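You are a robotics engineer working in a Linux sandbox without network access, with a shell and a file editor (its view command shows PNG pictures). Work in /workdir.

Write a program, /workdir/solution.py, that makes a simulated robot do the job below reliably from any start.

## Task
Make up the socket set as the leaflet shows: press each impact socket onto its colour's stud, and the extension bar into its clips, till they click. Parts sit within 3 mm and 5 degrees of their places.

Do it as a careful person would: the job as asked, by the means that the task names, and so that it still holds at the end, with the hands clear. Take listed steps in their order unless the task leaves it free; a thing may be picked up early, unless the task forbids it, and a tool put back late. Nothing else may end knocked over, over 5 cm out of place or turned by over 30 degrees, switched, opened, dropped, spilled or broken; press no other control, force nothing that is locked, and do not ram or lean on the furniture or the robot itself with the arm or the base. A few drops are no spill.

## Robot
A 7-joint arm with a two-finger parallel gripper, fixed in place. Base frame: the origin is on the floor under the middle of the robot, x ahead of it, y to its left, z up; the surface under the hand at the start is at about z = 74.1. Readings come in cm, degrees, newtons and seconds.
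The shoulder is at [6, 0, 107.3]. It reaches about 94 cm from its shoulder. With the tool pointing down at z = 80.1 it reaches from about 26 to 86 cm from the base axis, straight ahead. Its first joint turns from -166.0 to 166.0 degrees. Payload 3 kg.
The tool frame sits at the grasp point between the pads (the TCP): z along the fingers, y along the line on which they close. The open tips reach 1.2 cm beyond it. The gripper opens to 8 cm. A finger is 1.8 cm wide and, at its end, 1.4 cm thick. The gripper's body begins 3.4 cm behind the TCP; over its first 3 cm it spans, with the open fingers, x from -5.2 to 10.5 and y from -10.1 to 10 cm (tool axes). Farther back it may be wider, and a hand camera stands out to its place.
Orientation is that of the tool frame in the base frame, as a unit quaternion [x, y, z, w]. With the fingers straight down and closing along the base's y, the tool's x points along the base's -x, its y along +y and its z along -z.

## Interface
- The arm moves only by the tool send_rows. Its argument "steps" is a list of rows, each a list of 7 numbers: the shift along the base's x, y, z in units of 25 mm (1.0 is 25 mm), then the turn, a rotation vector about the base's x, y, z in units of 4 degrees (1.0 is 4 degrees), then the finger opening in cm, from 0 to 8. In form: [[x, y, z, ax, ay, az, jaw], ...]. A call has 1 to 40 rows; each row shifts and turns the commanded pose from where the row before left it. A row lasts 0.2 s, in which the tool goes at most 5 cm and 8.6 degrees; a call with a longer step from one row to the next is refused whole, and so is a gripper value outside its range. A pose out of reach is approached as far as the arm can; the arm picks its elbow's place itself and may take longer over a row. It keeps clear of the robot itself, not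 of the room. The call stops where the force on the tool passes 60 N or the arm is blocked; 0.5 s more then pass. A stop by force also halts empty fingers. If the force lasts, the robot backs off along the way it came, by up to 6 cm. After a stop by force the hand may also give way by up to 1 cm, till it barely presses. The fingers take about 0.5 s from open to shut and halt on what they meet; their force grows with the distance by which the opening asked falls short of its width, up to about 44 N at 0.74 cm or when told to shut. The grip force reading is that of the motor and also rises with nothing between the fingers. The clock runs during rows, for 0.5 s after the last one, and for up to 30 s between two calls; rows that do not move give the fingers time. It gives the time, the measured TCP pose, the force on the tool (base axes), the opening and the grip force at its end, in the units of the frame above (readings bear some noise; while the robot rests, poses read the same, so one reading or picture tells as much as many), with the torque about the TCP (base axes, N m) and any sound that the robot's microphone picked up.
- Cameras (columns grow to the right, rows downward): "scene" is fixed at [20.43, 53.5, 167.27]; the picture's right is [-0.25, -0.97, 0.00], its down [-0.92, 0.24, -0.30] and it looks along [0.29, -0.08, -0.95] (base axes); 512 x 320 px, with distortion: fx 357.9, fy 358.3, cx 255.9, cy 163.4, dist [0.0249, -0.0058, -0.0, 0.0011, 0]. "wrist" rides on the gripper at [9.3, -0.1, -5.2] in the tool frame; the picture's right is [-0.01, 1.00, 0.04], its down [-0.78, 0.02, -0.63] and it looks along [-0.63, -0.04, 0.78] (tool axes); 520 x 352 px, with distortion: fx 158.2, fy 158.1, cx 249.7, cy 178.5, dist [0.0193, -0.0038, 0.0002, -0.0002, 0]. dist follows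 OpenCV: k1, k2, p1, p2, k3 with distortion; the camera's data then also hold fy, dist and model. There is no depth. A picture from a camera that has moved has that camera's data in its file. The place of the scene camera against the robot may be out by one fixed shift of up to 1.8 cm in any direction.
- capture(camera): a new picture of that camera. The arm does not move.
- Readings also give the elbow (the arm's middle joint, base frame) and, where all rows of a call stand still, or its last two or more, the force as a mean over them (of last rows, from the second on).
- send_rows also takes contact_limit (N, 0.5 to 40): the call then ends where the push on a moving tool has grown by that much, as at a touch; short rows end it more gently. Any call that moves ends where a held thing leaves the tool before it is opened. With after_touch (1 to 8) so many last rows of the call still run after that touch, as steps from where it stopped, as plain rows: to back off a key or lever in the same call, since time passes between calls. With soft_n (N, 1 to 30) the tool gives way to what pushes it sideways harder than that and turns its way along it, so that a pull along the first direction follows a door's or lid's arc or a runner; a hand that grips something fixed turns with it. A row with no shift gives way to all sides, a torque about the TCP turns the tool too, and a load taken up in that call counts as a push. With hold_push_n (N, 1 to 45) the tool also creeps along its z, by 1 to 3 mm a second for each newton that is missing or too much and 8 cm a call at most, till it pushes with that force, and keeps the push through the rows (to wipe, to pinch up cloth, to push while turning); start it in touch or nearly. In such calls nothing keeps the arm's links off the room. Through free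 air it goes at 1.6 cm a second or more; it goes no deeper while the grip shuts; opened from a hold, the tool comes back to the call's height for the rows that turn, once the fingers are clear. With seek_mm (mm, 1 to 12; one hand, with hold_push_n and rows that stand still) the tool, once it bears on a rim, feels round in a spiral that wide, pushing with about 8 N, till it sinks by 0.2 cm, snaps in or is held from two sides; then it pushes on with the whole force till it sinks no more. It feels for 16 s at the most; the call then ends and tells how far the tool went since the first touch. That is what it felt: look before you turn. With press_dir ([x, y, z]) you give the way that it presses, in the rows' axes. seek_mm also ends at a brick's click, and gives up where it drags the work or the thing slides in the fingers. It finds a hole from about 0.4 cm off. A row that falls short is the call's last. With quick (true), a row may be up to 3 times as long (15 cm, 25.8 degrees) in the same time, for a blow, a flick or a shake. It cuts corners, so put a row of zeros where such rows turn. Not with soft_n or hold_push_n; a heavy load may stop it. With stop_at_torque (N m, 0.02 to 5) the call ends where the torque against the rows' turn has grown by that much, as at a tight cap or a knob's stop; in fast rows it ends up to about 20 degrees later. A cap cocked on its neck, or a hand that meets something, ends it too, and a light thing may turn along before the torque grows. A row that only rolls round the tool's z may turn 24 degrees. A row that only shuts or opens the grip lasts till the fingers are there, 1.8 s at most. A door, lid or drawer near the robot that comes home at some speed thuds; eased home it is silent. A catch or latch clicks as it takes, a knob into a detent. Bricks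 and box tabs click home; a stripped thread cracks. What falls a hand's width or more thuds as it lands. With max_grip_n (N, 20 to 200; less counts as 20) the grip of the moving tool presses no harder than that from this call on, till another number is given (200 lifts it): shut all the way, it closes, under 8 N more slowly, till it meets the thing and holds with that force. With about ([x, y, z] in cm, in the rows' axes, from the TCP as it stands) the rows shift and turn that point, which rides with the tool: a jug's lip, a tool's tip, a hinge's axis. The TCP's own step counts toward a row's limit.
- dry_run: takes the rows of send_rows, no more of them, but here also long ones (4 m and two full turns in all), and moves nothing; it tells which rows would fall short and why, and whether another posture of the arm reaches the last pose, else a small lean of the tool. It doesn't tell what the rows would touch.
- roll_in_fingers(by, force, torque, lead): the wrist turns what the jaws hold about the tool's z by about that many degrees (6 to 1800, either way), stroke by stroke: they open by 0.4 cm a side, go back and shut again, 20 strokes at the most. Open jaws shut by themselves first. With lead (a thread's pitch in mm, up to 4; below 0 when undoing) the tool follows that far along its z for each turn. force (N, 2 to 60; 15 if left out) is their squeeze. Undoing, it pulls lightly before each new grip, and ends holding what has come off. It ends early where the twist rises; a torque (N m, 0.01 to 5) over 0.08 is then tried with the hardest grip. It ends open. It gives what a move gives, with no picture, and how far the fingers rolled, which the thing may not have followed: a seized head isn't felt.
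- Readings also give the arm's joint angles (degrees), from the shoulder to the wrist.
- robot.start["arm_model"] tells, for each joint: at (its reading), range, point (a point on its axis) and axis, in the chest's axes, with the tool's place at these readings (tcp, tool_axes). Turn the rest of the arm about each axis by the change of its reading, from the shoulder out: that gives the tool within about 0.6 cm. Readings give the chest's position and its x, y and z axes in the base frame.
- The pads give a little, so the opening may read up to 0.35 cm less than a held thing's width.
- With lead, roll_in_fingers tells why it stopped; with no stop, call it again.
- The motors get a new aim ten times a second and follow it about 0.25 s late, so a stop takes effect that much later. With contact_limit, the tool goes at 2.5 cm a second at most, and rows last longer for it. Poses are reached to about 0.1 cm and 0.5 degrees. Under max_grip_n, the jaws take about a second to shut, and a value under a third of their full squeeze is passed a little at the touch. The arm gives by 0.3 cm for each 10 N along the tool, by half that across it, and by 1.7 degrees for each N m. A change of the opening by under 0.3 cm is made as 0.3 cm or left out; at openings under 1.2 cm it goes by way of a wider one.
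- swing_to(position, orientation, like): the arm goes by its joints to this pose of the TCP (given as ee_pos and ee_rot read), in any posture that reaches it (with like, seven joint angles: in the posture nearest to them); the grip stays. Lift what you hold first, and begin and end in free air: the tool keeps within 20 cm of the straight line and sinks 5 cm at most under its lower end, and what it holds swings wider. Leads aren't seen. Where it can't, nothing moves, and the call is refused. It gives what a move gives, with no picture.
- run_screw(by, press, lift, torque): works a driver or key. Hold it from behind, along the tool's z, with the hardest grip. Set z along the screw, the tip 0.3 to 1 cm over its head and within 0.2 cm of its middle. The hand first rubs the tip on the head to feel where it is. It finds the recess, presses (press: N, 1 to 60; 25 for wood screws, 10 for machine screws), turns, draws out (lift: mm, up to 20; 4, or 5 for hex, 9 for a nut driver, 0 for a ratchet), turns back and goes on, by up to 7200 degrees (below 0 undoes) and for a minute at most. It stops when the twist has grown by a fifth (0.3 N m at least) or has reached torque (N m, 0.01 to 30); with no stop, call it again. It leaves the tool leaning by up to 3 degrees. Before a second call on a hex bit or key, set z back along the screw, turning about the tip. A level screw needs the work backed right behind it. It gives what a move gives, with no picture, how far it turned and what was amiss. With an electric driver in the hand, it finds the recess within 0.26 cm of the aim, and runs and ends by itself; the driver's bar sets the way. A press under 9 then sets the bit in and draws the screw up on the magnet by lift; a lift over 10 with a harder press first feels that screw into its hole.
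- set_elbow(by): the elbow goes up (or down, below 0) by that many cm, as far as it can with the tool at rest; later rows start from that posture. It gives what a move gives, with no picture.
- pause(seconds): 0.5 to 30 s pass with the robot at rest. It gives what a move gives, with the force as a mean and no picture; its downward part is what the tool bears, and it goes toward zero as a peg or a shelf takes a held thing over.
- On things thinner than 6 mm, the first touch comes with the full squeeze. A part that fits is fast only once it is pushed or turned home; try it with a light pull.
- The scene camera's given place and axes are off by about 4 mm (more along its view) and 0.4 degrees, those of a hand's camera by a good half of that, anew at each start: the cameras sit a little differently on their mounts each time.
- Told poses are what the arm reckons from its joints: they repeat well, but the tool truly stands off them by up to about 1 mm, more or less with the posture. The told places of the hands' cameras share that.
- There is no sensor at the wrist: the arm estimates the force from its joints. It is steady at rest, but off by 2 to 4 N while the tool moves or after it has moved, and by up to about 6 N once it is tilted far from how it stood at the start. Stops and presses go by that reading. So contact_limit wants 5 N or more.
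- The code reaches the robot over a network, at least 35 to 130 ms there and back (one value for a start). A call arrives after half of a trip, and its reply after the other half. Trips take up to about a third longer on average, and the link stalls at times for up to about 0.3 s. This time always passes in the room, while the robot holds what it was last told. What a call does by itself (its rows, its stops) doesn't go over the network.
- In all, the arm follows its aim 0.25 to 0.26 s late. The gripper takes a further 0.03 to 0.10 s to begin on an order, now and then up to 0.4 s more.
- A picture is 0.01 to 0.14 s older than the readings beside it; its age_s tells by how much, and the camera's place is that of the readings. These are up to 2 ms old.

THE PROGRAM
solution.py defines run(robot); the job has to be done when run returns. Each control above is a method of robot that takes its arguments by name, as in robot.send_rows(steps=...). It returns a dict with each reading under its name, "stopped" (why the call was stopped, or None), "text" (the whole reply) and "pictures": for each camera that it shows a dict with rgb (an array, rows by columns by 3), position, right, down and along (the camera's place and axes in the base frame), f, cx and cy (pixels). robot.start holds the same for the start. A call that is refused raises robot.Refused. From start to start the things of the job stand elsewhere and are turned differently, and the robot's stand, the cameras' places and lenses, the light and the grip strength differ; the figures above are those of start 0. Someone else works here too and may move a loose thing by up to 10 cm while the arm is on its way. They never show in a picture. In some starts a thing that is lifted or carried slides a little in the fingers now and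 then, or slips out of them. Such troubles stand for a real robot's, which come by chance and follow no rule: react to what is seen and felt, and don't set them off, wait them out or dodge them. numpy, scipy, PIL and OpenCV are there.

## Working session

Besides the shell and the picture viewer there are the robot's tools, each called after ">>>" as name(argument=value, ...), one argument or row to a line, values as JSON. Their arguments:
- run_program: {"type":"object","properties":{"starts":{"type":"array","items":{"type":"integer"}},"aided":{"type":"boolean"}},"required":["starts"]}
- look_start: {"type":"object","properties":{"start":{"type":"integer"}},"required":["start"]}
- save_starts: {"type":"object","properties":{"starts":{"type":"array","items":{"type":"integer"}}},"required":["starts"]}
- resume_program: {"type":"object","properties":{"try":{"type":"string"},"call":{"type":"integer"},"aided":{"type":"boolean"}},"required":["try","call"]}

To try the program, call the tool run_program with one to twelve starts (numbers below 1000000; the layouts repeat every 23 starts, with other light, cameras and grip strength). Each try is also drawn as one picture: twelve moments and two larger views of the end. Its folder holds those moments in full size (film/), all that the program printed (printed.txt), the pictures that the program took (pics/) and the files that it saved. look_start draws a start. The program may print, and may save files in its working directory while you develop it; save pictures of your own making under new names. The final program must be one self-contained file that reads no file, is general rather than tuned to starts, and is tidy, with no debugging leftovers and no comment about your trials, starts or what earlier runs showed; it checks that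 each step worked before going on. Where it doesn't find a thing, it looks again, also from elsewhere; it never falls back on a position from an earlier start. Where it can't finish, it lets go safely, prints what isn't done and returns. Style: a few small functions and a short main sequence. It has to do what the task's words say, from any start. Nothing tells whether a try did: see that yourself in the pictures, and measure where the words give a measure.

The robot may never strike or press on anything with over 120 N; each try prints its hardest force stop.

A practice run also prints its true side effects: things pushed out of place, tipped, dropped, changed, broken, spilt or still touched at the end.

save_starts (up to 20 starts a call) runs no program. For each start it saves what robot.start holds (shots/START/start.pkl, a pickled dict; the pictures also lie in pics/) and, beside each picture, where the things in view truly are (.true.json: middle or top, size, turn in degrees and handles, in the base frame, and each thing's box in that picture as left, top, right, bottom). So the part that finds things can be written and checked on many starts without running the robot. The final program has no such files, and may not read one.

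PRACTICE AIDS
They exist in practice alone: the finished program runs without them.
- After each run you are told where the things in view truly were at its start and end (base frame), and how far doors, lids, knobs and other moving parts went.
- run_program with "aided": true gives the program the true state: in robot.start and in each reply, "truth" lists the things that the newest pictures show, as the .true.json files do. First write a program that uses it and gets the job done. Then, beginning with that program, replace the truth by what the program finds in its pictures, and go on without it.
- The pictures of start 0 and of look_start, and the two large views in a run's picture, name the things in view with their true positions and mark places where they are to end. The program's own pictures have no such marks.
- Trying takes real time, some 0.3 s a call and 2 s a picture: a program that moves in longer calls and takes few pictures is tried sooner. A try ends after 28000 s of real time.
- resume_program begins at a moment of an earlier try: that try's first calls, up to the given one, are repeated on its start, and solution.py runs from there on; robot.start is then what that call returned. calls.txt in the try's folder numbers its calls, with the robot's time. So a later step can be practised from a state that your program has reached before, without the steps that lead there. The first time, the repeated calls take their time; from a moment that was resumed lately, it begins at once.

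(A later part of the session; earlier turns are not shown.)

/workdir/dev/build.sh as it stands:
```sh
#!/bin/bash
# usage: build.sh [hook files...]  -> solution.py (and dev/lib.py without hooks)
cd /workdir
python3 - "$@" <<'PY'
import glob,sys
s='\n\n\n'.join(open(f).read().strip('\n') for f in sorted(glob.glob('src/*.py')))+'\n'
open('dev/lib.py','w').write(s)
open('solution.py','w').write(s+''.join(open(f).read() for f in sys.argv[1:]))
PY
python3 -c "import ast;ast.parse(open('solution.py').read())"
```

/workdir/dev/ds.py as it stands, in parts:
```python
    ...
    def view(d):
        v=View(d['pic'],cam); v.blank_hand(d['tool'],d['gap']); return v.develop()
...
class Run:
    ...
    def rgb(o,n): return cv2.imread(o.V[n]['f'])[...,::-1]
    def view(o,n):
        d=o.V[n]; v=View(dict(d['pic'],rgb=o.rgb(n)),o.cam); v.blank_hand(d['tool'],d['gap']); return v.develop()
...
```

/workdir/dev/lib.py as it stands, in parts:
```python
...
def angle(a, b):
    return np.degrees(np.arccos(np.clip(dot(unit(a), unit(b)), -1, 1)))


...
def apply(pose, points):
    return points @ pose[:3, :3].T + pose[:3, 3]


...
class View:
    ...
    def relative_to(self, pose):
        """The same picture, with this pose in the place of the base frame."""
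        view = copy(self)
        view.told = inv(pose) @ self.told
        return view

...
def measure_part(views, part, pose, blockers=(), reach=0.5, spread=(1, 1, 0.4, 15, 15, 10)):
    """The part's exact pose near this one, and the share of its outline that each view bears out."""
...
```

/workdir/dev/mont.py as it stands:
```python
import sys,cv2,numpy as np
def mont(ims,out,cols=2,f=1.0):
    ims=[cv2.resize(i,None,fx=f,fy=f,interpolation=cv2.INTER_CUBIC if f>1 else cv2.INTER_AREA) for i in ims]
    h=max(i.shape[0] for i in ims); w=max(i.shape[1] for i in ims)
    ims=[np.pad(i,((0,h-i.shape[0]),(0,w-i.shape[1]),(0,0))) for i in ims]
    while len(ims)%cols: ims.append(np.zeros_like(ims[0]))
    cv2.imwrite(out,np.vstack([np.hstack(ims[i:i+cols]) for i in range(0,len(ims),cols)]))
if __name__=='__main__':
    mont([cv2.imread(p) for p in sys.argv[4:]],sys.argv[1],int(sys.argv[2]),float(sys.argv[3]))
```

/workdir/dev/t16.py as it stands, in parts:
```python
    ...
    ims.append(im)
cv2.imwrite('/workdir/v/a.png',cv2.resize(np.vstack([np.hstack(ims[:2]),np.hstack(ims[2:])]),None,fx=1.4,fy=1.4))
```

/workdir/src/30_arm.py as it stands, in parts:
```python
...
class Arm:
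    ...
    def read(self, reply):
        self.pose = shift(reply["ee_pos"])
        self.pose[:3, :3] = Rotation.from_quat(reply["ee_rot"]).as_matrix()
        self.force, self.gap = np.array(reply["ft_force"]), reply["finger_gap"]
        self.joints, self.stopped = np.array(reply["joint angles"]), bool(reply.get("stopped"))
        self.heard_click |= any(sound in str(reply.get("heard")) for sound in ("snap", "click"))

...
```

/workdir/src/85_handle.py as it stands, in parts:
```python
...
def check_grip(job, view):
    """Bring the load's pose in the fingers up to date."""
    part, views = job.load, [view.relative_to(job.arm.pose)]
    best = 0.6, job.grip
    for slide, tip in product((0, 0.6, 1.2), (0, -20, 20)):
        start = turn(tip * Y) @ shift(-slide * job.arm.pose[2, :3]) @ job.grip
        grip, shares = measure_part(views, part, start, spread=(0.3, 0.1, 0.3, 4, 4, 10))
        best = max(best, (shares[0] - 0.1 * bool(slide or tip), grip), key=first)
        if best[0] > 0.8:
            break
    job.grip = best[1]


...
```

```bash
cd /workdir && cat src/54_parts.py src/50_edges.py
```

```text
# ---------------------------------------------------------------- finding the parts


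def facing_points(view, middles, axes):
    """A function that lays points (toward the eye, sideways, along the axis) on each of these cylinders."""
    toward = view.eye - middles
    toward = unit(toward - axes * np.sum(toward * axes, -1, keepdims=True))
    frames = np.stack([toward, np.cross(axes, toward), axes], 1)
    return lambda points: view.project(middles[:, None] + points @ frames)


def hoops(radius, heights, degrees):
    return np.vstack([radius * ring(np.array(degrees)) + height * Z for height in heights])


def rate_socket(view, part, middles, axes):
    """From 0 to 1, how well the view shows this socket at each of these places:
    a band of its colour on a body that is darker than the band and than the ground."""
    place, radius, length = facing_points(view, middles, axes), part.radius, part.length
    near = np.where(np.sum((view.eye - middles) * axes, -1) > 0, 1, -1)[:, None, None] * Z + X + Y
    low, high = part.band
    band, above, below = (place(hoops(radius, heights, range(-56, 57, 28)))
                          for heights in ([low + 0.3, high - 0.3], [high + 0.38], [low - 0.35, -0.43 * length]))
    inside, outside = (place(near * np.vstack([
        hoops(radius + out, [-0.4 * length, 0, 0.4 * length], (-88, 88)),
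        hoops(radius + out, [length / 2 + max(out, 0)], range(100, 261, 40)),
        hoops(radius + max(out, 0), [-length / 2 - out], range(-60, 61, 40))])) for out in (-0.22, 0.3))
    likeness = view.likeness(part.colour)
    light = known_mean(sample(view.value, band), 0.1) + 1e-3
    stands_out = np.maximum(ramp(sample(view.value, outside) / sample(view.value, inside), 1.0, 1.5),
                            ramp(sample(view.ground, outside) - sample(view.ground, inside), 0, 0.7))
    score = known_mean(sample(likeness, band)) * known_mean(stands_out, 0.7) ** 2
    score *= known_mean(ramp(sample(view.value, inside), 0.6, 0.3)) * np.where(axes[:, 2] < -0.5, 0.6, 1)
    end = place(near * np.vstack([hoops(share * radius, [length / 2], range(0, 360, 60)) for share in (0.5, 0.85)]))
    as_light = sample(view.value, end) / (known_mean(sample(view.value, outside), 0.1)[:, None] + 1e-3)
    score *= known_mean(1 - sample(view.ground, end) * ramp(as_light, 0.5, 0.8), 0.2)
    for wall in (above, below):
        share = sample(view.value, wall) / light[:, None]
        unlike = ramp(share, 0.9, 0.4) if part.colour == WHITE else 1 - sample(likeness, wall) * ramp(share, 0.4, 0.9)
        score *= 0.1 + 0.9 * known_mean(unlike)
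    return score * (ramp(light, 0.2, 0.4) if part.colour == WHITE else ramp(light, 0.08, 0.14))


def rate_bar(view, part, middles, axes):
    """From 0 to 1, how well the view shows the bar at each of these places: grey, and unlike what is beside it."""
    place, score = facing_points(view, middles, axes), 1
    (thick, start, neck), (shaft, _, _), (tip, _, end) = part.sections
    for radius, heights, outward in ((thick, np.linspace(start + 0.4, neck - 0.3, 3), None),
                                     (shaft, np.linspace(neck + 1.1, 0, 4), None),
                                     (tip, np.linspace(1.5, end - 0.5, 5), None),
                                     (thick, [start + 0.4], -Z), (tip, [end - 0.4], Z)):
        inner = hoops(0.6 * radius, heights, (-90, 90))
        outer = hoops(radius + 0.5, heights, (-90, 90)) if outward is None else inner + (0.6 + radius / 2) * outward
        inner, outer = place(inner), place(outer)
        lighter = np.log(sample(view.value, inner) / sample(view.value, outer))
        unlike = (ramp(norm(sample(view.tint, inner) - sample(view.tint, outer)), 0.04, 0.25)
                  + ramp(sample(view.ground, outer) - sample(view.ground, inner), 0.1, 0.8)
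                  + 0.7 * ramp(lighter, 0.05, 0.45) + 0.5 * ramp(-lighter, 0.1, 0.6))
        grey = sample(view.likeness(WHITE), inner) * ramp(sample(view.value, inner), 0.1, 0.22)
        score = score * (0.1 + 0.9 * known_mean(grey * np.minimum(unlike, 1), 0.3)) ** (1 if outward is None else 0.4)
    return score


def rate(views, part, middles, axes):
    scores = [(rate_socket if part.is_socket else rate_bar)(view, part, middles, axes) for view in views]
    return np.prod(np.maximum(scores, 1e-6), 0) ** (1 / len(views))


def seed_rays(view, part, height, near, within):
    """Rays through the pixels that look most like the part's band or shaft, where they pass near that place."""
    size = int(view.focal[0] * part.radius / max(view.eye[2] - height, 8)) // 2 * 2 + 3
    if part.is_socket:
        darkest = cv2.erode(np.nan_to_num(view.value, nan=1), np.ones((size + 2, size + 2)))
        promise = view.likeness(part.colour) * ramp(view.value / darkest, 1, 4) * ramp(darkest, 0.5, 0.25)
        promise = np.nan_to_num(promise * ramp(view.value, 0.08, 0.5 if part.colour == WHITE else 0.2))
    else:
        grey = np.nan_to_num(view.likeness(WHITE) * (1 - view.ground) * ramp(view.value, 0.1, 0.3))
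        promise = grey - cv2.blur(grey, (4 * size + 1,) * 2)
    promise = cv2.GaussianBlur(promise, (0, 0), size / 5)
    rows, columns = np.nonzero((promise == cv2.dilate(promise, np.ones((size, size)))) & (promise > 0.04))
    rays = view.rays(np.stack([columns, rows], 1)[np.argsort(-promise[rows, columns])])
    spots = view.eye + rays * (height - view.eye[2]) / np.minimum(rays[:, 2:], -0.01)
    return rays[norm((spots - near)[:, :2]) < within][:150]


def improve(views, part, middles, axes):
    """Hill-climb from each of these places; gives the scores, middles and axes reached."""
    random, rows = np.random.default_rng(0), np.arange(len(middles))
    for spread in (0.6, 0.5, 0.35, 0.25, 0.15):
        moves, tilts = random.normal(0, spread, (2, 40, 3)) * np.linspace(0, 1.5, 40)[:, None]
        middles, axes = middles[:, None] + moves * [1, 1, 0.3], unit(axes[:, None] + tilts * [1, 1, 0.3] / part.length)
        scores = rate(views, part, middles.reshape(-1, 3), axes.reshape(-1, 3)).reshape(len(rows), -1)
        scores, middles, axes = (values[rows, scores.argmax(1)] for values in (scores, middles, axes))
    return scores, middles, axes


def spot_part(view, part, ground, near, within, count=4):
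    """The likeliest (score, pose) of the part, lying or standing a little over that ground height near a place."""
    ground += 0.45 if part.is_socket else 1
    rays = seed_rays(view, part, ground + 2, near, within)[:, None]
    if part.is_socket:
        axes = np.vstack([Z, -Z, ring(np.arange(0, 360, 20))])
        seen = part.band.mean() * axes - part.radius * unit(rays - axes * np.sum(rays * axes, -1, keepdims=True))
    else:
        axes = np.repeat(ring(np.arange(0, 360, 6)), 9, 0)
        seen = axes * np.tile(np.linspace(-6, 4, 9), 60)[:, None] + 0 * rays
    heights = ground + np.array([part.rest_height(axis) for axis in axes]) + seen[..., 2]
    middles = view.eye + rays * ((heights - view.eye[2]) / rays[..., 2])[..., None] - seen
    if not len(rays):
        return []
    scores = rate([view], part, middles.reshape(-1, 3), np.tile(axes, (len(rays), 1))).reshape(len(rays), -1)
    seeds = np.argsort(-scores.max(1))[:3 * count, None]
    ways = np.c_[np.argsort(-scores, 1)[seeds[:, 0], :3], 0 * seeds]  # the best three, and the first
    scores, middles, axes = improve([view], part, middles[seeds, ways].reshape(-1, 3), axes[ways.ravel()])
    found = []
    for i in np.argsort(-scores):
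        if all(norm(middles[i] - pose[:3, 3]) > 1.5 or axes[i] @ pose[:3, 2] < 0.7 for _, pose in found):
            found.append((scores[i], frame(middles[i], axes[i])))
    return found[:count]


def fit_part(views, part, pose, reaches, spread, blockers=(), rolled=False):
    """The pose, near this one, at which the part's outline lies on the edges, and the share of it that does in
    each view. The spread tells how far it may be off: along the base's x, y and z, and in swing, lean and roll."""
    level = frame(pose[:3, 3], pose[:3, 2])
    shapes = {view: part_outline(part, apply(inv(pose), view.eye), rolled) for view in views}

    def placed(values):
        return shift(values[:3]) @ level @ turn(values[3:]) @ inv(level) @ pose

    blur, lightness = (0.9, 0.4) if part.is_socket else (1.4, 0.12)  # the shiny bar shows mostly by its colour
    values, on_edge = fit_outline(views, lambda values, view: carry(placed(values), [shapes[view]]), np.zeros(6),
                                  reaches, lambda values: values / spread, blur, blockers=blockers, lightness=lightness)
    return placed(values), on_edge


def find_roll(views, part, pose):
    """The pose, rolled round the part's axis as the polygons on its ends and the numbers on a socket show.
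    A number is printed at each corner of the square hole."""
    rolls, around = np.arange(0, 180, 2), np.arange(0, 360, 2)
    merit = np.zeros(len(rolls))
    for view in views:
        eye = apply(inv(pose), view.eye)
        for end, shape in zip((-part.length / 2, part.length / 2), part.ends):
            openness = unit(eye - end * Z)[2] * np.sign(end)
            if openness > 0.2:
                outlines = np.concatenate([carry(pose @ turn(roll * Z), [polygon(*shape, end)]) for roll in rolls])
                contrast = contrast_across(view, outlines, np.arange(-2, 2.1, 0.5), 1)[2][:, 4]
                strength = known_mean(np.sqrt(contrast).reshape(len(rolls), -1))
                merit += openness * (strength - strength.mean()) / (strength.mean() + 0.02)
        if part.is_socket:
            wall = hoops(part.radius, part.length * np.linspace(-0.37, -0.14, 8), around)
            ink = np.log(view.read(view.value, apply(pose, wall)).reshape(8, -1).max(0))
            weight = np.isfinite(ink) * ramp(np.sum(unit(eye - wall[:len(around)]) * ring(around), 1), 0.25, 0.8)
            numbers = ramp(abs(wrap(around - rolls[:, None] - 45, 90)) * np.radians(part.radius) / part.ends[0][1], 1.15, 0.85)
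            shading = np.c_[np.ones(len(around)), ring(around)[:, :2]] * weight[:, None]
            flatten = (np.eye(len(around)) - shading @ np.linalg.pinv(shading)) * weight
            merit += weight.max() * unit(numbers @ flatten.T) @ unit(flatten @ np.nan_to_num(ink))
    return pose @ turn(rolls[merit.argmax()] * Z)


def measure_part(views, part, pose, blockers=(), reach=0.5, spread=(1, 1, 0.4, 15, 15, 10)):
    """The part's exact pose near this one, and the share of its outline that each view bears out."""
    for reaches in ((reach, 0.7 * reach), (0.3, 0.2)):
        pose, _ = fit_part(views, part, pose, reaches, spread, blockers)
    pose, sight = find_roll(views, part, pose), unit(pose[:3, 3] - views[0].eye)
    fits = [fit_part(views, part, shift(depth * sight) @ pose, (0.17, 0.14, 0.12), spread, blockers, rolled=True)
            for depth in ((0, -0.5, 0.5) if len(views) == 1 else (0,))]
    return max(fits, key=lambda fit: fit[1].sum())


def gather_leads(bench, views, part):
    """The poses at which these distant views seem to show the part, the likeliest first."""
    hits = [(score, pose, index) for index, view in enumerate(views)
            for score, pose in spot_part(view, part, bench.table, bench.holder[:3, 3], 70)
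            if bench.has_room(part, pose, -1)]
    if not hits:
        return []
    scores, poses, sources = map(np.array, zip(*hits))
    near = norm(poses[:, None, :2, 3] - poses[:, :2, 3]) < 2
    support = sum((near * scores * (sources == source)).max(1) for source in set(sources)) + scores / 100
    leads = []
    for i in np.argsort(-support):
        if support[i] > 0.04 and all(norm((poses[i] - lead)[:2, 3]) > 6 for lead in leads):
            leads.append(poses[i])
    return leads[:4]


def identify(bench, views, part, guess, within=14):
    """The (merit, pose) of the part near the guessed pose, as all of these close views bear it out."""
    near = guess[:3, 3]
    grounds = [bench.table] + [bench.holder[2, 3]] * int(bench.holder_gap(near) < 4)
    glimpses = sorted(((score, pose, view) for view, ground in product(views, grounds)
                       for score, pose in spot_part(view, part, ground, near, within, 3)), key=first)
    starts = [(near, guess[:3, 2])]
    for _, pose, view in glimpses[-5:]:
        sight = view.eye - pose[:3, 3]
        middles = pose[:3, 3] + np.arange(-1.5, 3, 0.25)[:, None] * sight / sight[2] * (len(views) > 1)
        for axis in (pose[:3, 2], -pose[:3, 2]):
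            starts.append((middles[rate(views, part, middles, np.tile(axis, (len(middles), 1))).argmax()], axis))
    scores, middles, axes = improve(views, part, *map(np.array, zip(*starts)))
    best = 0, guess
    for i in np.argsort(-scores)[:3]:
        if scores[i] > max(0.03, scores.max() / 3):
            pose, shares = measure_part(views, part, frame(middles[i], axes[i]), bench.placed(part))
            score = rate(views, part, pose[None, :3, 3], pose[None, :3, 2])[0]
            best = max(best, (score * shares.min() ** 3 * bench.has_room(part, pose), pose), key=first)
    return best
# ---------------------------------------------------------------- fitting outlines to edges
# An outline is an array of points, each with the direction of the edge that it lies on.


def arc(radius, height, degrees):
    return np.stack([radius * ring(degrees) + height * Z, ring(degrees + 90)], 1)


def line(start, end, count):
    points = np.linspace(start, end, count)
    return np.stack([points, np.tile(unit(points[-1] - points[0]), (count, 1))], 1)


def carry(pose, outlines):
    return np.concatenate(outlines) @ pose[:3, :3].T + [pose[:3, 3], np.zeros(3)]


def polygon(flats, half_width, height):
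    corners = half_width / np.cos(np.pi / flats) * ring((np.arange(flats + 1) + 0.5) * 360 / flats) + height * Z
    return np.concatenate([line(0.8 * a + 0.2 * b, 0.2 * a + 0.8 * b, 4) for a, b in zip(corners, corners[1:])])


def part_outline(part, eye, rolled):
    """The edges that the part shows to this eye, all in its own frame. The polygon on its
    end is left out unless it is known how the part is rolled."""
    facing, half = heading(eye), part.length / 2
    if part.is_socket:
        sides, ends = [(part.radius, -0.9 * half, 0.9 * half)], [(part.radius, -half), (part.radius, half)]
        pieces = [arc(part.radius, height, facing + np.linspace(-55, 55, 12)) for height in part.band]
    else:
        sides = [(radius, low + 0.7, high - 0.2) for radius, low, high in part.sections[:2]]
        ends, pieces = [(part.radius, -half), (part.sections[2, 0], half)], []
    for (radius, low, high), side in product(sides, (-1, 1)):
        grazing = radius * ring(facing + side * np.degrees(np.arccos(min(1, radius / norm(eye[:2])))))
        pieces.append(line(grazing + low * Z, grazing + high * Z, int(6 + 1.8 * (high - low))))
    end_on = norm(eye[:2]) - part.radius < 0.12 * abs(eye[2])
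    pieces = [] if end_on else pieces
    for (radius, end), (flats, half_width) in zip(ends, part.ends):
        openness = unit(eye - end * Z)[2] * np.sign(end)
        if openness > 0.3:
            around = facing + np.arange(0, 360, 15)
            pieces += [arc(radius, end, around if end_on else around[5:-4])] * int(radius > 1.2 * half_width)
            pieces += [polygon(flats, half_width, end)] * int(rolled or not pieces)
        elif not end_on:
            pieces.append(arc(radius, end, facing + 180 * (openness > 0) + np.linspace(-65, 65, 12)))
    return np.concatenate(pieces)


def hidden(points, eye, blockers):
    """Which points lie behind one of these (part, pose)."""
    toward, behind = unit(eye - points), np.zeros(len(points), bool)
    for part, pose in blockers:
        nearest = dot(pose[:3, 3] - points, toward)[:, None]
        ways = np.maximum(nearest + np.arange(-0.7, 0.71, 0.4 / part.length) * part.length, 0.3)
        behind |= part.gap(pose, points[:, None] + ways[..., None] * toward[:, None]).min(1) < -0.08
    return behind


def contrast_across(view, outline, offsets, lightness):
    """For each point of an outline: its pixel, the normal there, and the contrast along that normal,
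    in which a change of mere lightness counts by the given share."""
    pixels = view.project(outline[:, 0])
    along = unit(view.project(outline[:, 0] + 0.01 * outline[:, 1]) - pixels)
    normals = along[:, ::-1] * [1, -1]
    across = pixels[:, None] + offsets[:, None] * normals[:, None]
    profiles = sum(sample(view.rgb, across + step * along[:, None]) for step in (-1, 0, 1)) / 3
    change = ndimage.gaussian_filter1d(profiles / view.camera.white, 1.6, 1, order=1, mode="nearest", truncate=2.5)
    return pixels, normals, norm(change - (1 - lightness) * change.mean(-1, keepdims=True))


def find_edges(view, outline, reach, blockers=(), lightness=0.4):
    """The edge within reach (cm) of each point of an outline: its place, its normal,
    and whether there is one (NaN where the point is not in sight)."""
    reach = np.clip(reach * view.zoom(outline[:, :1]), 1.6, 14)
    offsets = np.arange(-reach.max() - 1.5, reach.max() + 1.6, 0.5)
    pixels, normals, contrast = contrast_across(view, outline, offsets, lightness)
    seen = ~np.any(np.isnan(contrast) & (abs(offsets) < reach / 2), 1) & ~hidden(outline[:, 0], view.eye, blockers)
    before, middle, after, offsets = contrast[:, :-2], contrast[:, 1:-1], contrast[:, 2:], offsets[1:-1]
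    peaks = np.where((middle >= before) & (middle > after) & (abs(offsets) < reach), middle, 0)
    best = np.arange(len(peaks)), np.argmax(peaks * np.exp(-(offsets / reach) ** 2 / 2), 1)
    found = peaks[best] > 0.003
    offset = offsets + (before - after) / np.minimum(before - 2 * middle + after, -1e-6) / 4
    return pixels + np.where(found, offset[best], 0)[:, None] * normals, normals, np.where(seen, found, np.nan)


def fit_outline(views, outline_for, guess, reaches, pull, blur=0.9, **options):
    """The values for which outline_for(values, view) lies on the edges in the views while pull(values)
    stays small, and for each view the share of the outline in sight that is then within blur (pixels) of an edge."""
    def errors(values):
        return np.concatenate([np.sum((view.project(outline_for(values, view)[:, 0]) - places) * normals, 1)
                               for view, (places, normals, _) in zip(views, edges)] + [pull(values)])

    values = np.array(guess, float)
    for reach in reaches:
        edges = [find_edges(view, outline_for(values, view), reach, **options) for view in views]
        found = np.concatenate([found for _, _, found in edges])
        start = left = errors(values)
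        slopes = np.stack([errors(values + nudge) - start for nudge in 1e-3 * np.eye(len(values))], 1) / 1e-3
        for tolerance in np.geomspace(10 * reach, max(2 * reach, 0.4), 8):
            weights = np.ones(len(start))
            weights[:len(found)] = (found == 1) / np.hypot(tolerance, left[:len(found)])
            change = np.linalg.lstsq(slopes * weights[:, None], -start * weights, rcond=None)[0]
            left = start + slopes @ change
        values = values + change
    zooms = [view.zoom(outline_for(values, view)[:, 0]) for view in views]
    on_edge = found * (abs(errors(values)[:len(found)]) < blur * np.maximum(1, np.concatenate(zooms) / 15))
    on_edge = np.split(on_edge, np.cumsum([len(zoom) for zoom in zooms])[:-1])
    return values, np.array([known_mean(points, 0.25) for points in on_edge])
```

```bash
cd /workdir && for d in runs/028_start* runs/031_start* runs/033_start*; do echo "== ${d#runs/}"; awk '/grasp ex/{f=1} f' $d/log.txt | grep -E "grasp ex| hand |!!|wiggle|pressed|snap" | cut -c1-150 | awk '/ hand /{n++; if(n>2) next} !/ hand /{n=0} {print}' | head -8; done | sed 's/  */ /g'
```

```text
== 028_start1
960 1307 grasp ex 8.48 jaw 3.08 [-21.3 51.7 76.3 1.6 -2. 37.9] grip [-4. 0. 0.65] [ 1. -0. -0.] spot [41.2 39.6 73.97] 0.35
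975 1334 hand 0.66 [-0.89 0.01 0.02] ang 4.80 roll 27.10 [42. 40. 82.] ax[-0.85 -0.52 0.08] err[0.79 0.53 0.31] tilt 13
975 1334 hand 0.41 [ 0.34 -0. -1.68] ang 19.18 roll 1.26 [40.9 39.4 83.7] ax[-0.77 -0.56 -0.31] err[-0.27 -0.09 2.01] tilt 13
994 1360 grasp ex 1.72 jaw 3.08 [ 48.6 52.3 75.6 -0.9 -2.3 159.4] grip [-0.2 -0. 0.65] [-1. -0. -0.] spot [41.2 39.6 73.97] 0.14
1008 1384 hand 0.76 [-0. -0.03 -0.64] ang 0.55 roll -4.20 [54.9 2.7 82.7] ax[1. 0.01 0.01] err[-0.14 0.02 0.39] tilt 13
1008 1384 hand 0.50 [-0.79 -0.09 0.27] ang 13.96 roll 2.07 [55.7 2.7 81.8] ax[0.97 0.04 0.24] err[ 0.66 -0.02 -0.52] tilt 13
1021 1397 z 76.57 -4 2 18 snap [54.74, 2.72]
1024 1400 pressed [ 3.21 48.8 76.81 2.32 0.45 -2.26]
== 028_start2
685 922 grasp ex 2.71 jaw 3.17 [ 26.4 67.8 77.5 0. -0. -95.5] grip [0.2 0. 0.35] [ 1. 0. -0.] spot [37.2 41.6 74.74] 0.45
700 949 hand 0.75 [-0.31 0.05 -0.66] ang 4.61 roll -4.32 [59.3 2. 83.5] ax[-0.3 -0.95 0.08] err[0.04 0.35 0.54] tilt 11
700 949 hand 0.81 [-0.1 -0.01 -1.31] ang 14.10 roll 0.68 [59.3 1.7 84.2] ax[-0.27 -0.93 -0.24] err[0.03 0.14 1.19] tilt 11
711 960 z 77.85 0 4 4 snap [59.34, 1.7]
714 963 pressed [ 1.69 53.31 77.91 -0.09 -1.65 71.66]
== 028_start3
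== 028_start6
640 853 grasp ex 26.19 jaw 3.08 [-14.5 49.5 76.9 0.6 3.1 -11.1] grip [-0.2 0. 0.65] [-1. -0. -0.] spot [36. 43.6 74.51] 0.46
646 866 !! STOP stopped in row 27: the force on the tool changed by as much 
647 867 !! nopick ex
655 874 grasp ex 7.64 jaw 3.08 [-13.9 46.9 77.1 4.8 23.2 -11.8] grip [-3.04 0. -0.42] [-0.94 -0. -0.34] spot [36. 43.6 74.51] 0.37
671 900 hand 0.93 [ 0.69 -0.04 0.25] ang 3.86 roll 18.53 [35.4 43.2 82.6] ax[0.87 0.5 0.07] err[-0.02 -0.02 0.03] tilt 12
700 935 !! miss ex
725 957 !! survey
741 979 !! miss ex
== 028_start7
668 896 grasp ex 6.94 jaw 3.12 [-17.1 56.2 75.7 0.5 2.5 -11. ] grip [4. 0. 0.65] [-1. -0. -0.] spot [37.6 48.4 73.41] 0.25
682 920 hand 0.88 [-0.21 -0.01 -0.08] ang 0.72 roll 0.04 [37.8 48.5 81.6] ax[0.87 0.5 0.01] err[0.18 0.09 0.1 ] tilt 11
699 939 grasp ex 1.46 jaw 3.12 [ 57. 57.5 75.1 1.2 2.3 -26.8] grip [-0.2 0. 0.65] [-1. -0. -0.] spot [37.6 48.4 73.41] 0.15
712 962 hand 0.86 [-0.04 0.01 -0.15] ang 0.51 roll 8.68 [51.8 11.2 81.7] ax[ 0.33 -0.94 0.01] err[-0.03 -0.02 -0.01] tilt 11
724 973 z 76.75 -2 1 13 snap [51.67, 11.43]
727 977 pressed [ 14.07 47.02 76.81 0.57 -0.63 -85.03]
== 028_start9
== 031_start10
== 031_start11
779 1034 grasp ex 0.81 jaw 3.15 [-35.8 52.4 76. 0.4 0.2 -58.9] grip [-0.2 0. 0.35] [-1. -0. -0.] spot [41.6 39.6 73.15] 0.18
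792 1055 hand 0.92 [ 0.08 -0.01 -0.02] ang 0.60 roll -9.61 [61. -9.1 81.3] ax[-0.15 -0.99 0.01] err[-0.02 0.01 0.07] tilt 11
805 1067 z 76.40 -4 2 20 snap [61.04, -9.07]
809 1072 pressed [ -9.31 55.77 76.44 0.58 -2.22 -89.54]
== 031_start13
691 941 grasp ex 26.84 jaw 2.29 [-67.8 59.8 75.9 0.3 3.2 -5.4] grip [4. 0. 0.65] [-1. -0. -0.] spot [61.2 3.6 73.74] 0.42
705 965 hand 0.91 [ 0.1 -0.01 -0.01] ang 0.53 roll -0.00 [61.1 3.6 81.8] ax[ 1. -0.01 0.01] err[ 0.01 0. -0.07] tilt 10
722 985 grasp ex 1.53 jaw 3.09 [ 3.8 55.1 75.4 0.2 2.9 -3.9] grip [-0.2 0. 0.65] [-1. -0. -0.] spot [61.2 3.6 73.74] 0.15
735 1007 hand 0.95 [-0.04 0.01 -0.07] ang 0.52 roll 5.13 [ 33.7 -31.5 81.9] ax[ 0.6 -0.8 0.01] err[0.01 0.03 0.01] tilt 10
745 1017 z 77.11 3 -0 -0 snap [33.53, -31.22]
747 1020 pressed [-48.63 41.64 77.17 0.31 0.5 -4.57]
== 031_start3
== 031_start6
606 806 grasp ex 7.57 jaw 3.08 [-13.9 46.9 77.1 4.8 23. -11.8] grip [-3.04 0. -0.42] [-0.94 -0. -0.34] spot [36. 43.6 74.49] 0.32
620 829 hand 0.81 [ 0.32 -0. -0.13] ang 0.82 roll 32.30 [35.8 43.5 82.8] ax[0.87 0.5 0.01] err[0.41 0.2 0.01] tilt 9
637 850 grasp ex 1.69 jaw 3.08 [ 55.8 52.5 76.1 1.4 2.8 -26.2] grip [-0.2 -0. 0.65] [-1. -0. -0.] spot [36. 43.6 74.49] 0.16
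650 872 hand 0.92 [-0.01 0.03 -0.09] ang 0.84 roll -9.56 [58.2 10. 82.7] ax[ 0.06 -1. 0.02] err[-0.02 -0.02 -0. ] tilt 4
663 884 z 77.79 -4 -3 17 snap [58.14, 10.18]
666 889 pressed [ 11.07 53.1 77.88 0.66 -1.36 -97.85]
== 031_start9
728 997 grasp ex 0.79 jaw 3.24 [-33.5 58.5 77.1 0.4 0.2 -62.4] grip [-0.2 -0. 0.35] [-1. -0. -0.] spot [38.4 38.8 74.14] 0.19
738 1014 !! slip
757 1039 !! miss ex
771 1055 !! posture
782 1064 !! survey
802 1100 grasp ex 1.14 jaw 3.24 [-9.8 57.1 78.2 2.9 0.4 98.4] grip [-0.2 0. 0.65] [-1. -0. -0.] spot [38.4 38.8 74.14] 0.24
815 1123 hand 0.47 [-0.63 0.06 0.63] ang 4.45 roll -4.58 [ 62.1 -10.1 81.8] ax[-0.06 -1. 0.08] err[-0.02 -0.64 -0.43] tilt 13
815 1123 hand 0.55 [-0.66 -0.02 0.66] ang 33.56 roll 1.69 [ 62. -10.2 81.7] ax[-0.03 -0.83 0.55] err[-0.1 -0.67 -0.46] tilt 13
== 033_start10
729 1019 grasp ex 1.26 jaw 3.24 [-13.9 55.4 77.2 0.4 0.1 -73.2] grip [-0.2 0. 0.65] [-1. -0. -0.] spot [37.2 42.8 73.96] 0.27
743 1040 hand 0.86 [ 0.19 -0.06 -0.46] ang 1.89 roll -27.10 [62.2 11.7 82.6] ax[-0.03 -1. -0.03] err[-0.12 0.08 0.23] tilt 9
755 1054 wiggle
758 1057 !! noentry 77.27
763 1060 hand 0.77 [ 0.03 -0.07 0.24] ang 1.01 roll -5.87 [62.1 11.5 82. ] ax[-0.05 -1. -0.02] err[-0.18 0.15 0.39] tilt 11
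763 1060 hand 0.80 [-0.43 0.02 0.56] ang 5.01 roll 32.46 [62.2 11.1 81.7] ax[-0.07 -0.99 0.08] err[-0.13 -0.32 0.08] tilt 11
777 1076 wiggle
780 1078 !! noentry 77.51
== 033_start15
743 986 grasp ex 10.33 jaw 3.08 [ 27.9 68.6 76.1 2.1 1.4 -56.4] grip [4. 0. 0.65] [-1. -0. -0.] spot [35.6 52.4 73.92] 0.22
761 1012 hand 0.98 [-0.19 0.1 0.02] ang 0.19 roll -0.68 [35.8 52.5 82. ] ax[ 1. -0. -0.] err[ 0.16 0.1 -0.17] tilt 11
778 1030 grasp ex 1.53 jaw 3.08 [ 60.8 59.9 75.5 2.3 1.3 -61.3] grip [-0.2 0. 0.65] [-1. -0. -0.] spot [35.6 52.4 73.92] 0.16
792 1055 hand 0.92 [ 0.03 0.09 -0.09] ang 1.09 roll 10.68 [60.3 8.8 82.2] ax[-0.01 -1. -0.02] err[ 0.06 -0.03 -0.03] tilt 11
803 1066 z 77.40 -2 -0 -1 snap [60.19, 9.03]
805 1069 pressed [ 9.42 54.86 77.3 -1.14 -0.2 -99.92]
== 033_start16
814 1098 grasp ex 2.48 jaw 3.22 [66.6 65.1 77.6 0.2 -0.1 69.9] grip [0.2 0. 0.35] [ 1. -0. -0.] spot [40. 34. 74.68] 0.21
828 1120 hand 0.89 [ 0.02 0.01 -0.02] ang 0.88 roll 18.35 [52.6 48.3 82.9] ax[ 0.73 -0.68 0.02] err[-0.02 -0.05 0.04] tilt 10
847 1136 z 78.05 -2 -3 13 snap [52.49, 48.43]
851 1141 pressed [46.2 67.06 78.11 0.87 0.21 90.63]
== 033_start17
1258 1627 grasp ex 0.89 jaw 3.19 [ 25.9 56.9 76.7 0.3 0.1 -75.5] grip [-0.2 0. 0.35] [-1. -0. -0.] spot [28.8 43.6 73.85] 0.18
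1267 1643 !! slip
1277 1652 grasp ex 1.20 jaw 3.19 [ 25.9 57.1 77. -0.2 -0.1 -76.1] grip [-0.2 0. 0.65] [-1. -0. -0.] spot [28.8 43.6 73.85] 0.18
1291 1673 hand 0.76 [-0.04 -0.07 -0.36] ang 3.36 roll -11.47 [46.3 47.8 82.4] ax[ 0.77 -0.63 -0.06] err[-0. -0.08 0.27] tilt 124
1291 1673 hand 0.67 [-0.12 -0.02 0.12] ang 3.32 roll -2.71 [46.4 47.8 81.9] ax[ 0.77 -0.64 0.05] err[ 0.08 -0.1 -0.21] tilt 124
1304 1686 z 77.46 0 -0 0 snap [46.1, 47.94]
1306 1688 pressed [ 50.13 62.53 77.42 -0.86 -1.6 -90.25]
== 033_start19
648 848 grasp ex 0.79 jaw 3.27 [ 14.7 64.3 76.1 0.8 0.4 -63.6] grip [-0.2 0. 0.35] [-1. -0. -0.] spot [55.2 2.4 73.05] 0.17
662 869 hand 0.88 [-0.03 -0.01 -0.07] ang 0.41 roll 8.05 [53.2 37.3 81.4] ax[ 0.63 -0.77 0.01] err[0.08 0. 0.06] tilt 12
682 886 z 76.52 -1 -2 15 snap [53.13, 37.54]
686 891 pressed [ 38.55 60.19 76.52 0.4 0.59 -89.43]
== 033_start20
```

```bash
cd /workdir && sed -n '/^class Run/,$p' dev/ds.py; cat dev/t19.py; ls runs | tr '\n' ' '; df -h /workdir | tail -1
```

```text
class Run:
    def __init__(o,pat):
        o.dir=sorted(glob.glob('/workdir/runs/'+pat))[-1]; o.D=pickle.load(open(o.dir+'/data.pkl','rb')); o.cam=Camera(); o.cam.__dict__.update(o.D['camera'])
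        fs=sorted(glob.glob(o.dir+'/pics/*_wrist.png'),key=lambda f:int(f.split('/')[-1].split('_')[0]))[1:]; o.V={d['n']:dict(d,f=f) for d,f in zip(o.D['V'],fs)}; o.parts={p.name[:2]:p for p in make_parts(o.D['scale'] or 1)}
    def rgb(o,n): return cv2.imread(o.V[n]['f'])[...,::-1]
    def view(o,n):
        d=o.V[n]; v=View(dict(d['pic'],rgb=o.rgb(n)),o.cam); v.blank_hand(d['tool'],d['gap']); return v.develop()
    def job(o,n):
        d=o.V[n]; j=Job.__new__(Job); r=type('R',(),dict(start=o.D['start'])); j.arm=Arm(r); j.arm.pose=j.arm.aim=d['tool']; j.arm.joints=d['q']; j.arm.gap=d['gap']; j.camera=o.cam; j.lens=o.D['lens']; j.body=body_points(j.lens)
        b=j.bench=Bench.__new__(Bench); b.chart=lambda v:0; b.__init__(d['holder'],o.D['scale'],[]); b.__dict__.update(o.D['maps']); b.barriers=[Barrier(*x) for x in b.barriers]
        for p,(P,c) in zip(b.parts,d['parts']): p.pose,p.clicked=P,c
        j.P={p.name[:2]:p for p in b.parts}; j.load=d['load'] and j.P[d['load'][:2]]; j.grip=d['grip']; j.spot=b.free_spot(j.load or b.parts[0],j.arm.shoulder); return j
# bar identify: true merits (1 and 2 views) and false merits
from ds import *
from multiprocessing import Pool
def one(r):
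    R=Run(r); out=[]; ks=[k for k in R.V if k>40 and R.V[k]['holder'] is not None]; prev=last=None; cnt=0
    for n in ks:
        d=R.V[n]; t=d['all'].get('extension bar')
        if d['gap']<7.5 or not t: prev=None; continue
        v=R.view(n); j=R.job(n); b=j.bench; p=j.P['ex']
        if p.clicked: continue
        c=np.array(t['centre']); uv=v.project(c)
        if norm(c-v.eye)<24 and abs(uv[0]-250)<90 and 70<uv[1]<250:
            m,P=identify(b,[v],p,shift(c+[3,2,0])); out.append(('T1',r[4:],n,m,norm(P[:3,3]-c)))
            if prev is not None: m,P=identify(b,[prev,v],p,shift(c+[3,2,0])); out.append(('T2',r[4:],n,m,norm(P[:3,3]-c)))
            prev=v
        else:
            prev=None; cnt+=1
            g=v.eye+v.pose[:3,2]*(b.table+1-v.eye[2])/min(v.pose[2,2],-.3)
            if cnt%3==0 and norm(g-c)>25:
                m,P=identify(b,[v],p,shift(g),18)
                if norm(P[:3,3]-c)>8: out.append(('F',r[4:],n,m,0))
            if last is not None and norm(last[1]-g)<12 and norm(g-c)>25 and (cnt%2==0 or n>700):
                m,P=identify(b,[last[0],v],p,shift(g),18)
                if norm(P[:3,3]-c)>8: out.append(('F2',r[4:],n,m,0))
            last=v,g
    return out
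if __name__=='__main__':
    O=sum(Pool(2).map(one,[f.split('/')[-1] for a in sys.argv[1:] for f in sorted(glob.glob('/workdir/runs/'+a))],1),[])
    for k in ('T1','T2'):
        o=[x for x in O if x[0]==k]; print(k,len(o),np.quantile([x[3] for x in o],[.05,.25,.5]),'err',np.quantile([x[4] for x in o],[.5,.9]),'; '.join('%s %d %.2f %.1f'%x[1:] for x in o if x[3]<.12 or x[4]>(1.5 if k=='T1' else .4)))
    for k in ('F','F2'): o=[x for x in O if x[0]==k]; print(k,len(o),'; '.join('%s %d %.2f'%x[1:4] for x in o if x[3]>(.06 if k=='F' else .02)))
002_start1 004_start0 005_start28 006_start9 007_start28 008_start28 009_start28 010_start28 011_start5 011_start8 012_start0 012_start1 012_start10 012_start11 012_start12 012_start2 012_start3 012_start4 012_start6 012_start7 012_start9 013_start13 013_start14 013_start15 013_start16 013_start17 013_start18 013_start19 013_start20 013_start21 013_start22 014_start0 015_start18 016_start18 017_start18 018_start0 018_start12 018_start14 018_start4 018_start5 018_start8 019_start14 020_start8 021_start8 022_start8 023_start8 024_start8 025_start14 025_start8 026_start8 027_start0 027_start28 028_start1 028_start2 028_start3 028_start6 028_start7 028_start9 029_start3 030_start3 031_start10 031_start11 031_start13 031_start3 031_start6 031_start9 032_start13 033_start10 033_start15 033_start16 033_start17 033_start19 033_start20 /dev/vda        252G  3.3G   78G   4% /
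```

```bash
cd /workdir && dev/build.sh dev/log.py && cd dev && cat > t21.py <<'E'
# bar in hand: errors for several priors
from ds import *
C=[]
for r in sorted(glob.glob('/workdir/runs/02[578]_*')+glob.glob('/workdir/runs/03[13-9]_*')+glob.glob('/workdir/runs/04*')):
    try: R=Run(r.split('/')[-1])
    except Exception as e: continue
    last=-99
    for n,d in R.V.items():
        if d.get('load')=='extension bar' and d['gap']>1 and 'extension bar' in d['all']:
            if n-last>25: C.append((r.split('/')[-1],n,R,d))
            last=n
if __name__=='__main__':
    ims=[]
    for name,n,R,d in C:
        v=R.view(n); p=R.parts['ex']; t=apply(inv(d['tool']),np.array(d['all']['extension bar']['centre'])); s='%s %d plan %s'%(name[:3]+name[9:],n,(d['grip'][:3,3]-t).round(1))
        for reach,sp in ((.5,(.3,.1,.3,4,4,10)),(.5,(.3,.03,.03,1,.5,10)),(.3,(.3,.03,.03,1,.5,10))):
            P,sh=measure_part([v.relative_to(d['tool'])],p,d['grip'],reach=reach,spread=sp); s+=' | %.2f %s %.0f'%(sh[0],(P[:3,3]-t).round(2),angle(P[:3,2],d['grip'][:3,2]))
        print(s.replace('  ',' ').replace('  ',' '))
        ims.append(R.rgb(n)[90:352,170:330])
    ims+= [0*ims[0]]*(-len(ims)%9)
    cv2.imwrite('/workdir/v/a.png',np.vstack([np.hstack(ims[i:i+9]) for i in range(0,len(ims),9)])[...,::-1])
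E
rm -f ../v/a.png; python3 t21.py
```

```text
02514 619 plan [0.1 0. 0.1] | 0.83 [ 0.07 0.03 -0.03] 1 | 0.79 [-0.06 0.03 -0.02] 1 | 0.79 [-0.06 0.03 -0.02] 1
0258 732 plan [-0.1 0.1 0.2] | 0.76 [-0.06 0.09 0.01] 0 | 0.69 [-0.04 0.07 -0.14] 0 | 0.69 [-0.04 0.07 -0.15] 0
0270 630 plan [-0.1 0. -0. ] | 0.93 [-0.04 0.02 -0.02] 0 | 0.93 [-0.04 0.02 -0.03] 0 | 0.93 [-0.04 0.02 -0.03] 0
0281 974 plan [-0.1 0. -0.4] | 0.73 [ 0.03 0.06 -1.87] 10 | 0.70 [-0.21 0.11 -0.61] 1 | 0.59 [-0.54 0.1 -0.19] 1
0281 1007 plan [0.1 0.1 0.2] | 0.84 [ 0.14 0.03 -0.38] 0 | 0.88 [ 0. 0.03 -0.1 ] 1 | 0.91 [ 0.01 0.03 -0.11] 1
0282 699 plan [-0. -0. 0.1] | 0.88 [-0.35 -0.02 -0.05] 0 | 0.90 [-0.37 -0.02 -0.01] 0 | 0.88 [-0.37 -0.02 -0.02] 0
0286 670 plan [-0.7 0. -0.2] | 0.95 [ 0.03 -0.01 -0.02] 4 | 0.88 [ 0.26 -0.01 -0.35] 1 | 0.77 [-0.22 -0. -0.36] 1
0287 681 plan [ 0. -0. -0.] | 0.92 [ 0.01 -0.02 -0.03] 0 | 0.85 [ 0.18 -0.02 -0.06] 0 | 0.85 [ 0.2 -0.02 -0.07] 0
0287 711 plan [ 0. -0. 0.2] | 0.88 [-0.01 -0.04 0.01] 0 | 0.86 [-0.01 -0.03 0.05] 0 | 0.87 [-0.01 -0.03 0.04] 0
03111 791 plan [-0.1 -0. -0.1] | 0.90 [ 0.01 -0.01 -0.09] 1 | 0.90 [ 0.01 -0.02 -0.06] 0 | 0.89 [ 0.01 -0.03 -0.03] 0
03113 704 plan [-0.1 0. 0.1] | 0.91 [-0.03 0. 0.08] 1 | 0.91 [-0.04 0. 0.08] 0 | 0.91 [-0.03 0. 0.08] 0
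03113 734 plan [0.1 0. 0.1] | 0.95 [ 0.02 0.02 -0.01] 1 | 0.94 [0.02 0.02 0.02] 0 | 0.94 [0.02 0.02 0.01] 0
0316 619 plan [-0.7 -0. 0. ] | 0.81 [-0.43 -0.03 -0.17] 1 | 0.66 [-0.59 -0.04 -0.02] 0 | 0.66 [-0.59 -0.04 -0.03] 0
0316 649 plan [-0. -0. 0.1] | 0.92 [-0.02 -0.02 0. ] 1 | 0.90 [-0.02 -0.02 0.01] 1 | 0.92 [-0.02 -0.02 0.01] 1
0319 814 plan [-0. -0. -0.2] | 0.46 [-0.64 0.02 0.43] 4 | 0.35 [-0.33 -0.01 -0.18] 2 | 0.40 [-0.29 -0.04 -0.21] 0
03310 742 plan [-0.1 -0.1 0.2] | 0.86 [ 0.08 -0.13 -0.23] 2 | 0.91 [-0.06 -0.05 0.12] 0 | 0.91 [-0.06 -0.05 0.12] 0
03315 760 plan [0. 0. 0.2] | 0.98 [-0.03 0.1 0.15] 0 | 0.96 [-0.11 0.1 0.16] 0 | 0.96 [-0.11 0.1 0.16] 0
03315 791 plan [-0. -0. 0.1] | 0.93 [-0.03 0.06 0.03] 1 | 0.93 [-0.03 0.06 0.03] 1 | 0.93 [-0.03 0.06 0.03] 1
03316 827 plan [-0. 0. -0.] | 0.89 [ 0.02 0.05 -0.04] 1 | 0.92 [ 0.05 0.01 -0.25] 0 | 0.89 [ 0.01 0.05 -0.03] 1
03317 1290 plan [-0. 0. 0.] | 0.81 [-0.03 -0.07 -0.31] 4 | 0.79 [-0.17 0.02 0.01] 1 | 0.79 [-0.17 0.02 0.01] 1
03319 661 plan [-0. 0.1 -0. ] | 0.88 [-0.05 0.07 -0.06] 0 | 0.88 [-0.05 0.07 -0.06] 0 | 0.88 [-0.05 0.07 -0.06] 0
```

View /workdir/v/a.png

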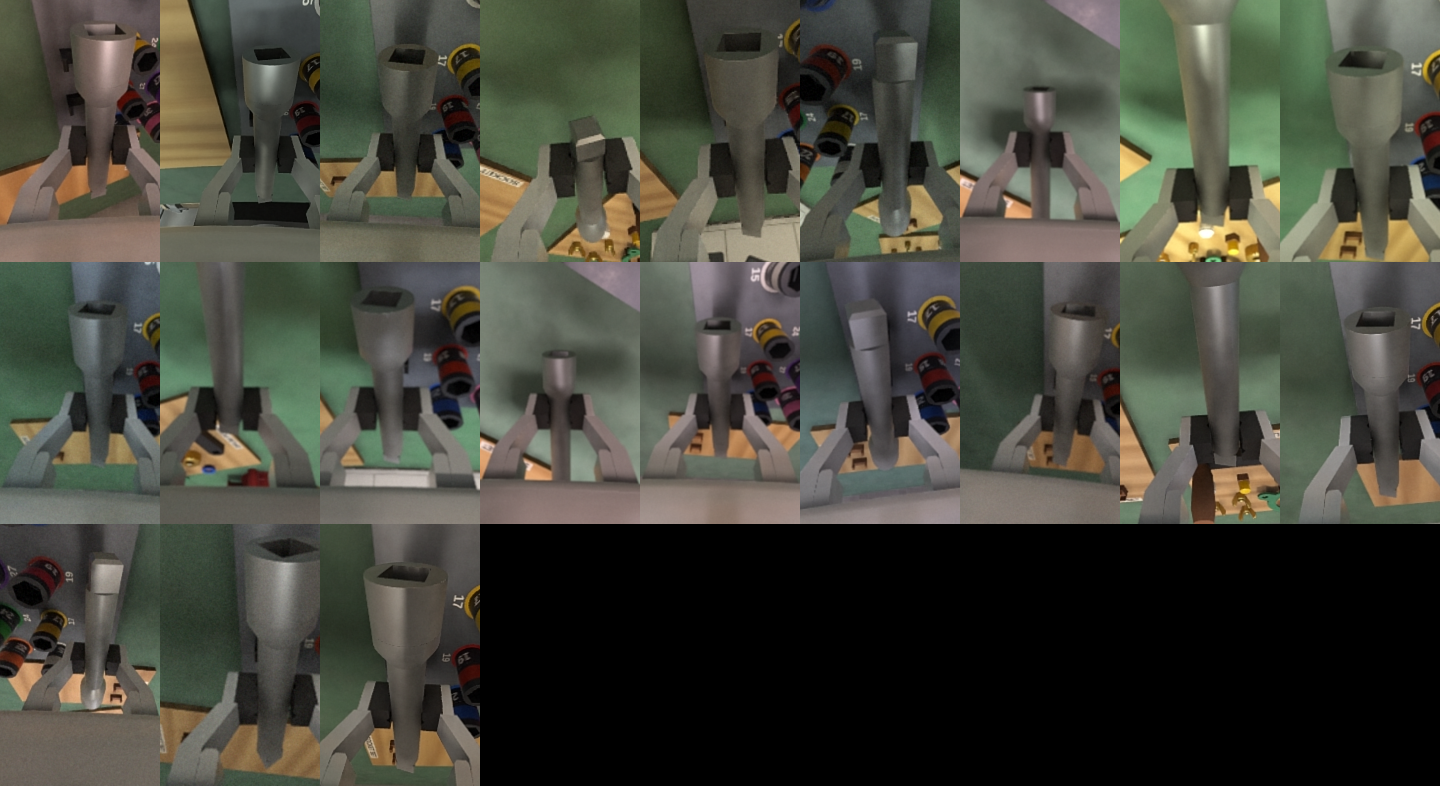

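```bash
cd /workdir && python3 - <<'E'
p='src/85_handle.py'; s=open(p).read()
s=s.replace('''    best = 0.6, job.grip
''','''    best, spread = (0.6, job.grip), (0.3, 0.1, 0.3, 4, 4, 10) if part.is_socket else (0.3, 0.04, 0.04, 1, 0.6, 10)
''')
s=s.replace("spread=(0.3, 0.1, 0.3, 4, 4, 10))","spread=spread)")
open(p,'w').write(s)
E
dev/build.sh dev/log.py
```

```text
(no output)
```

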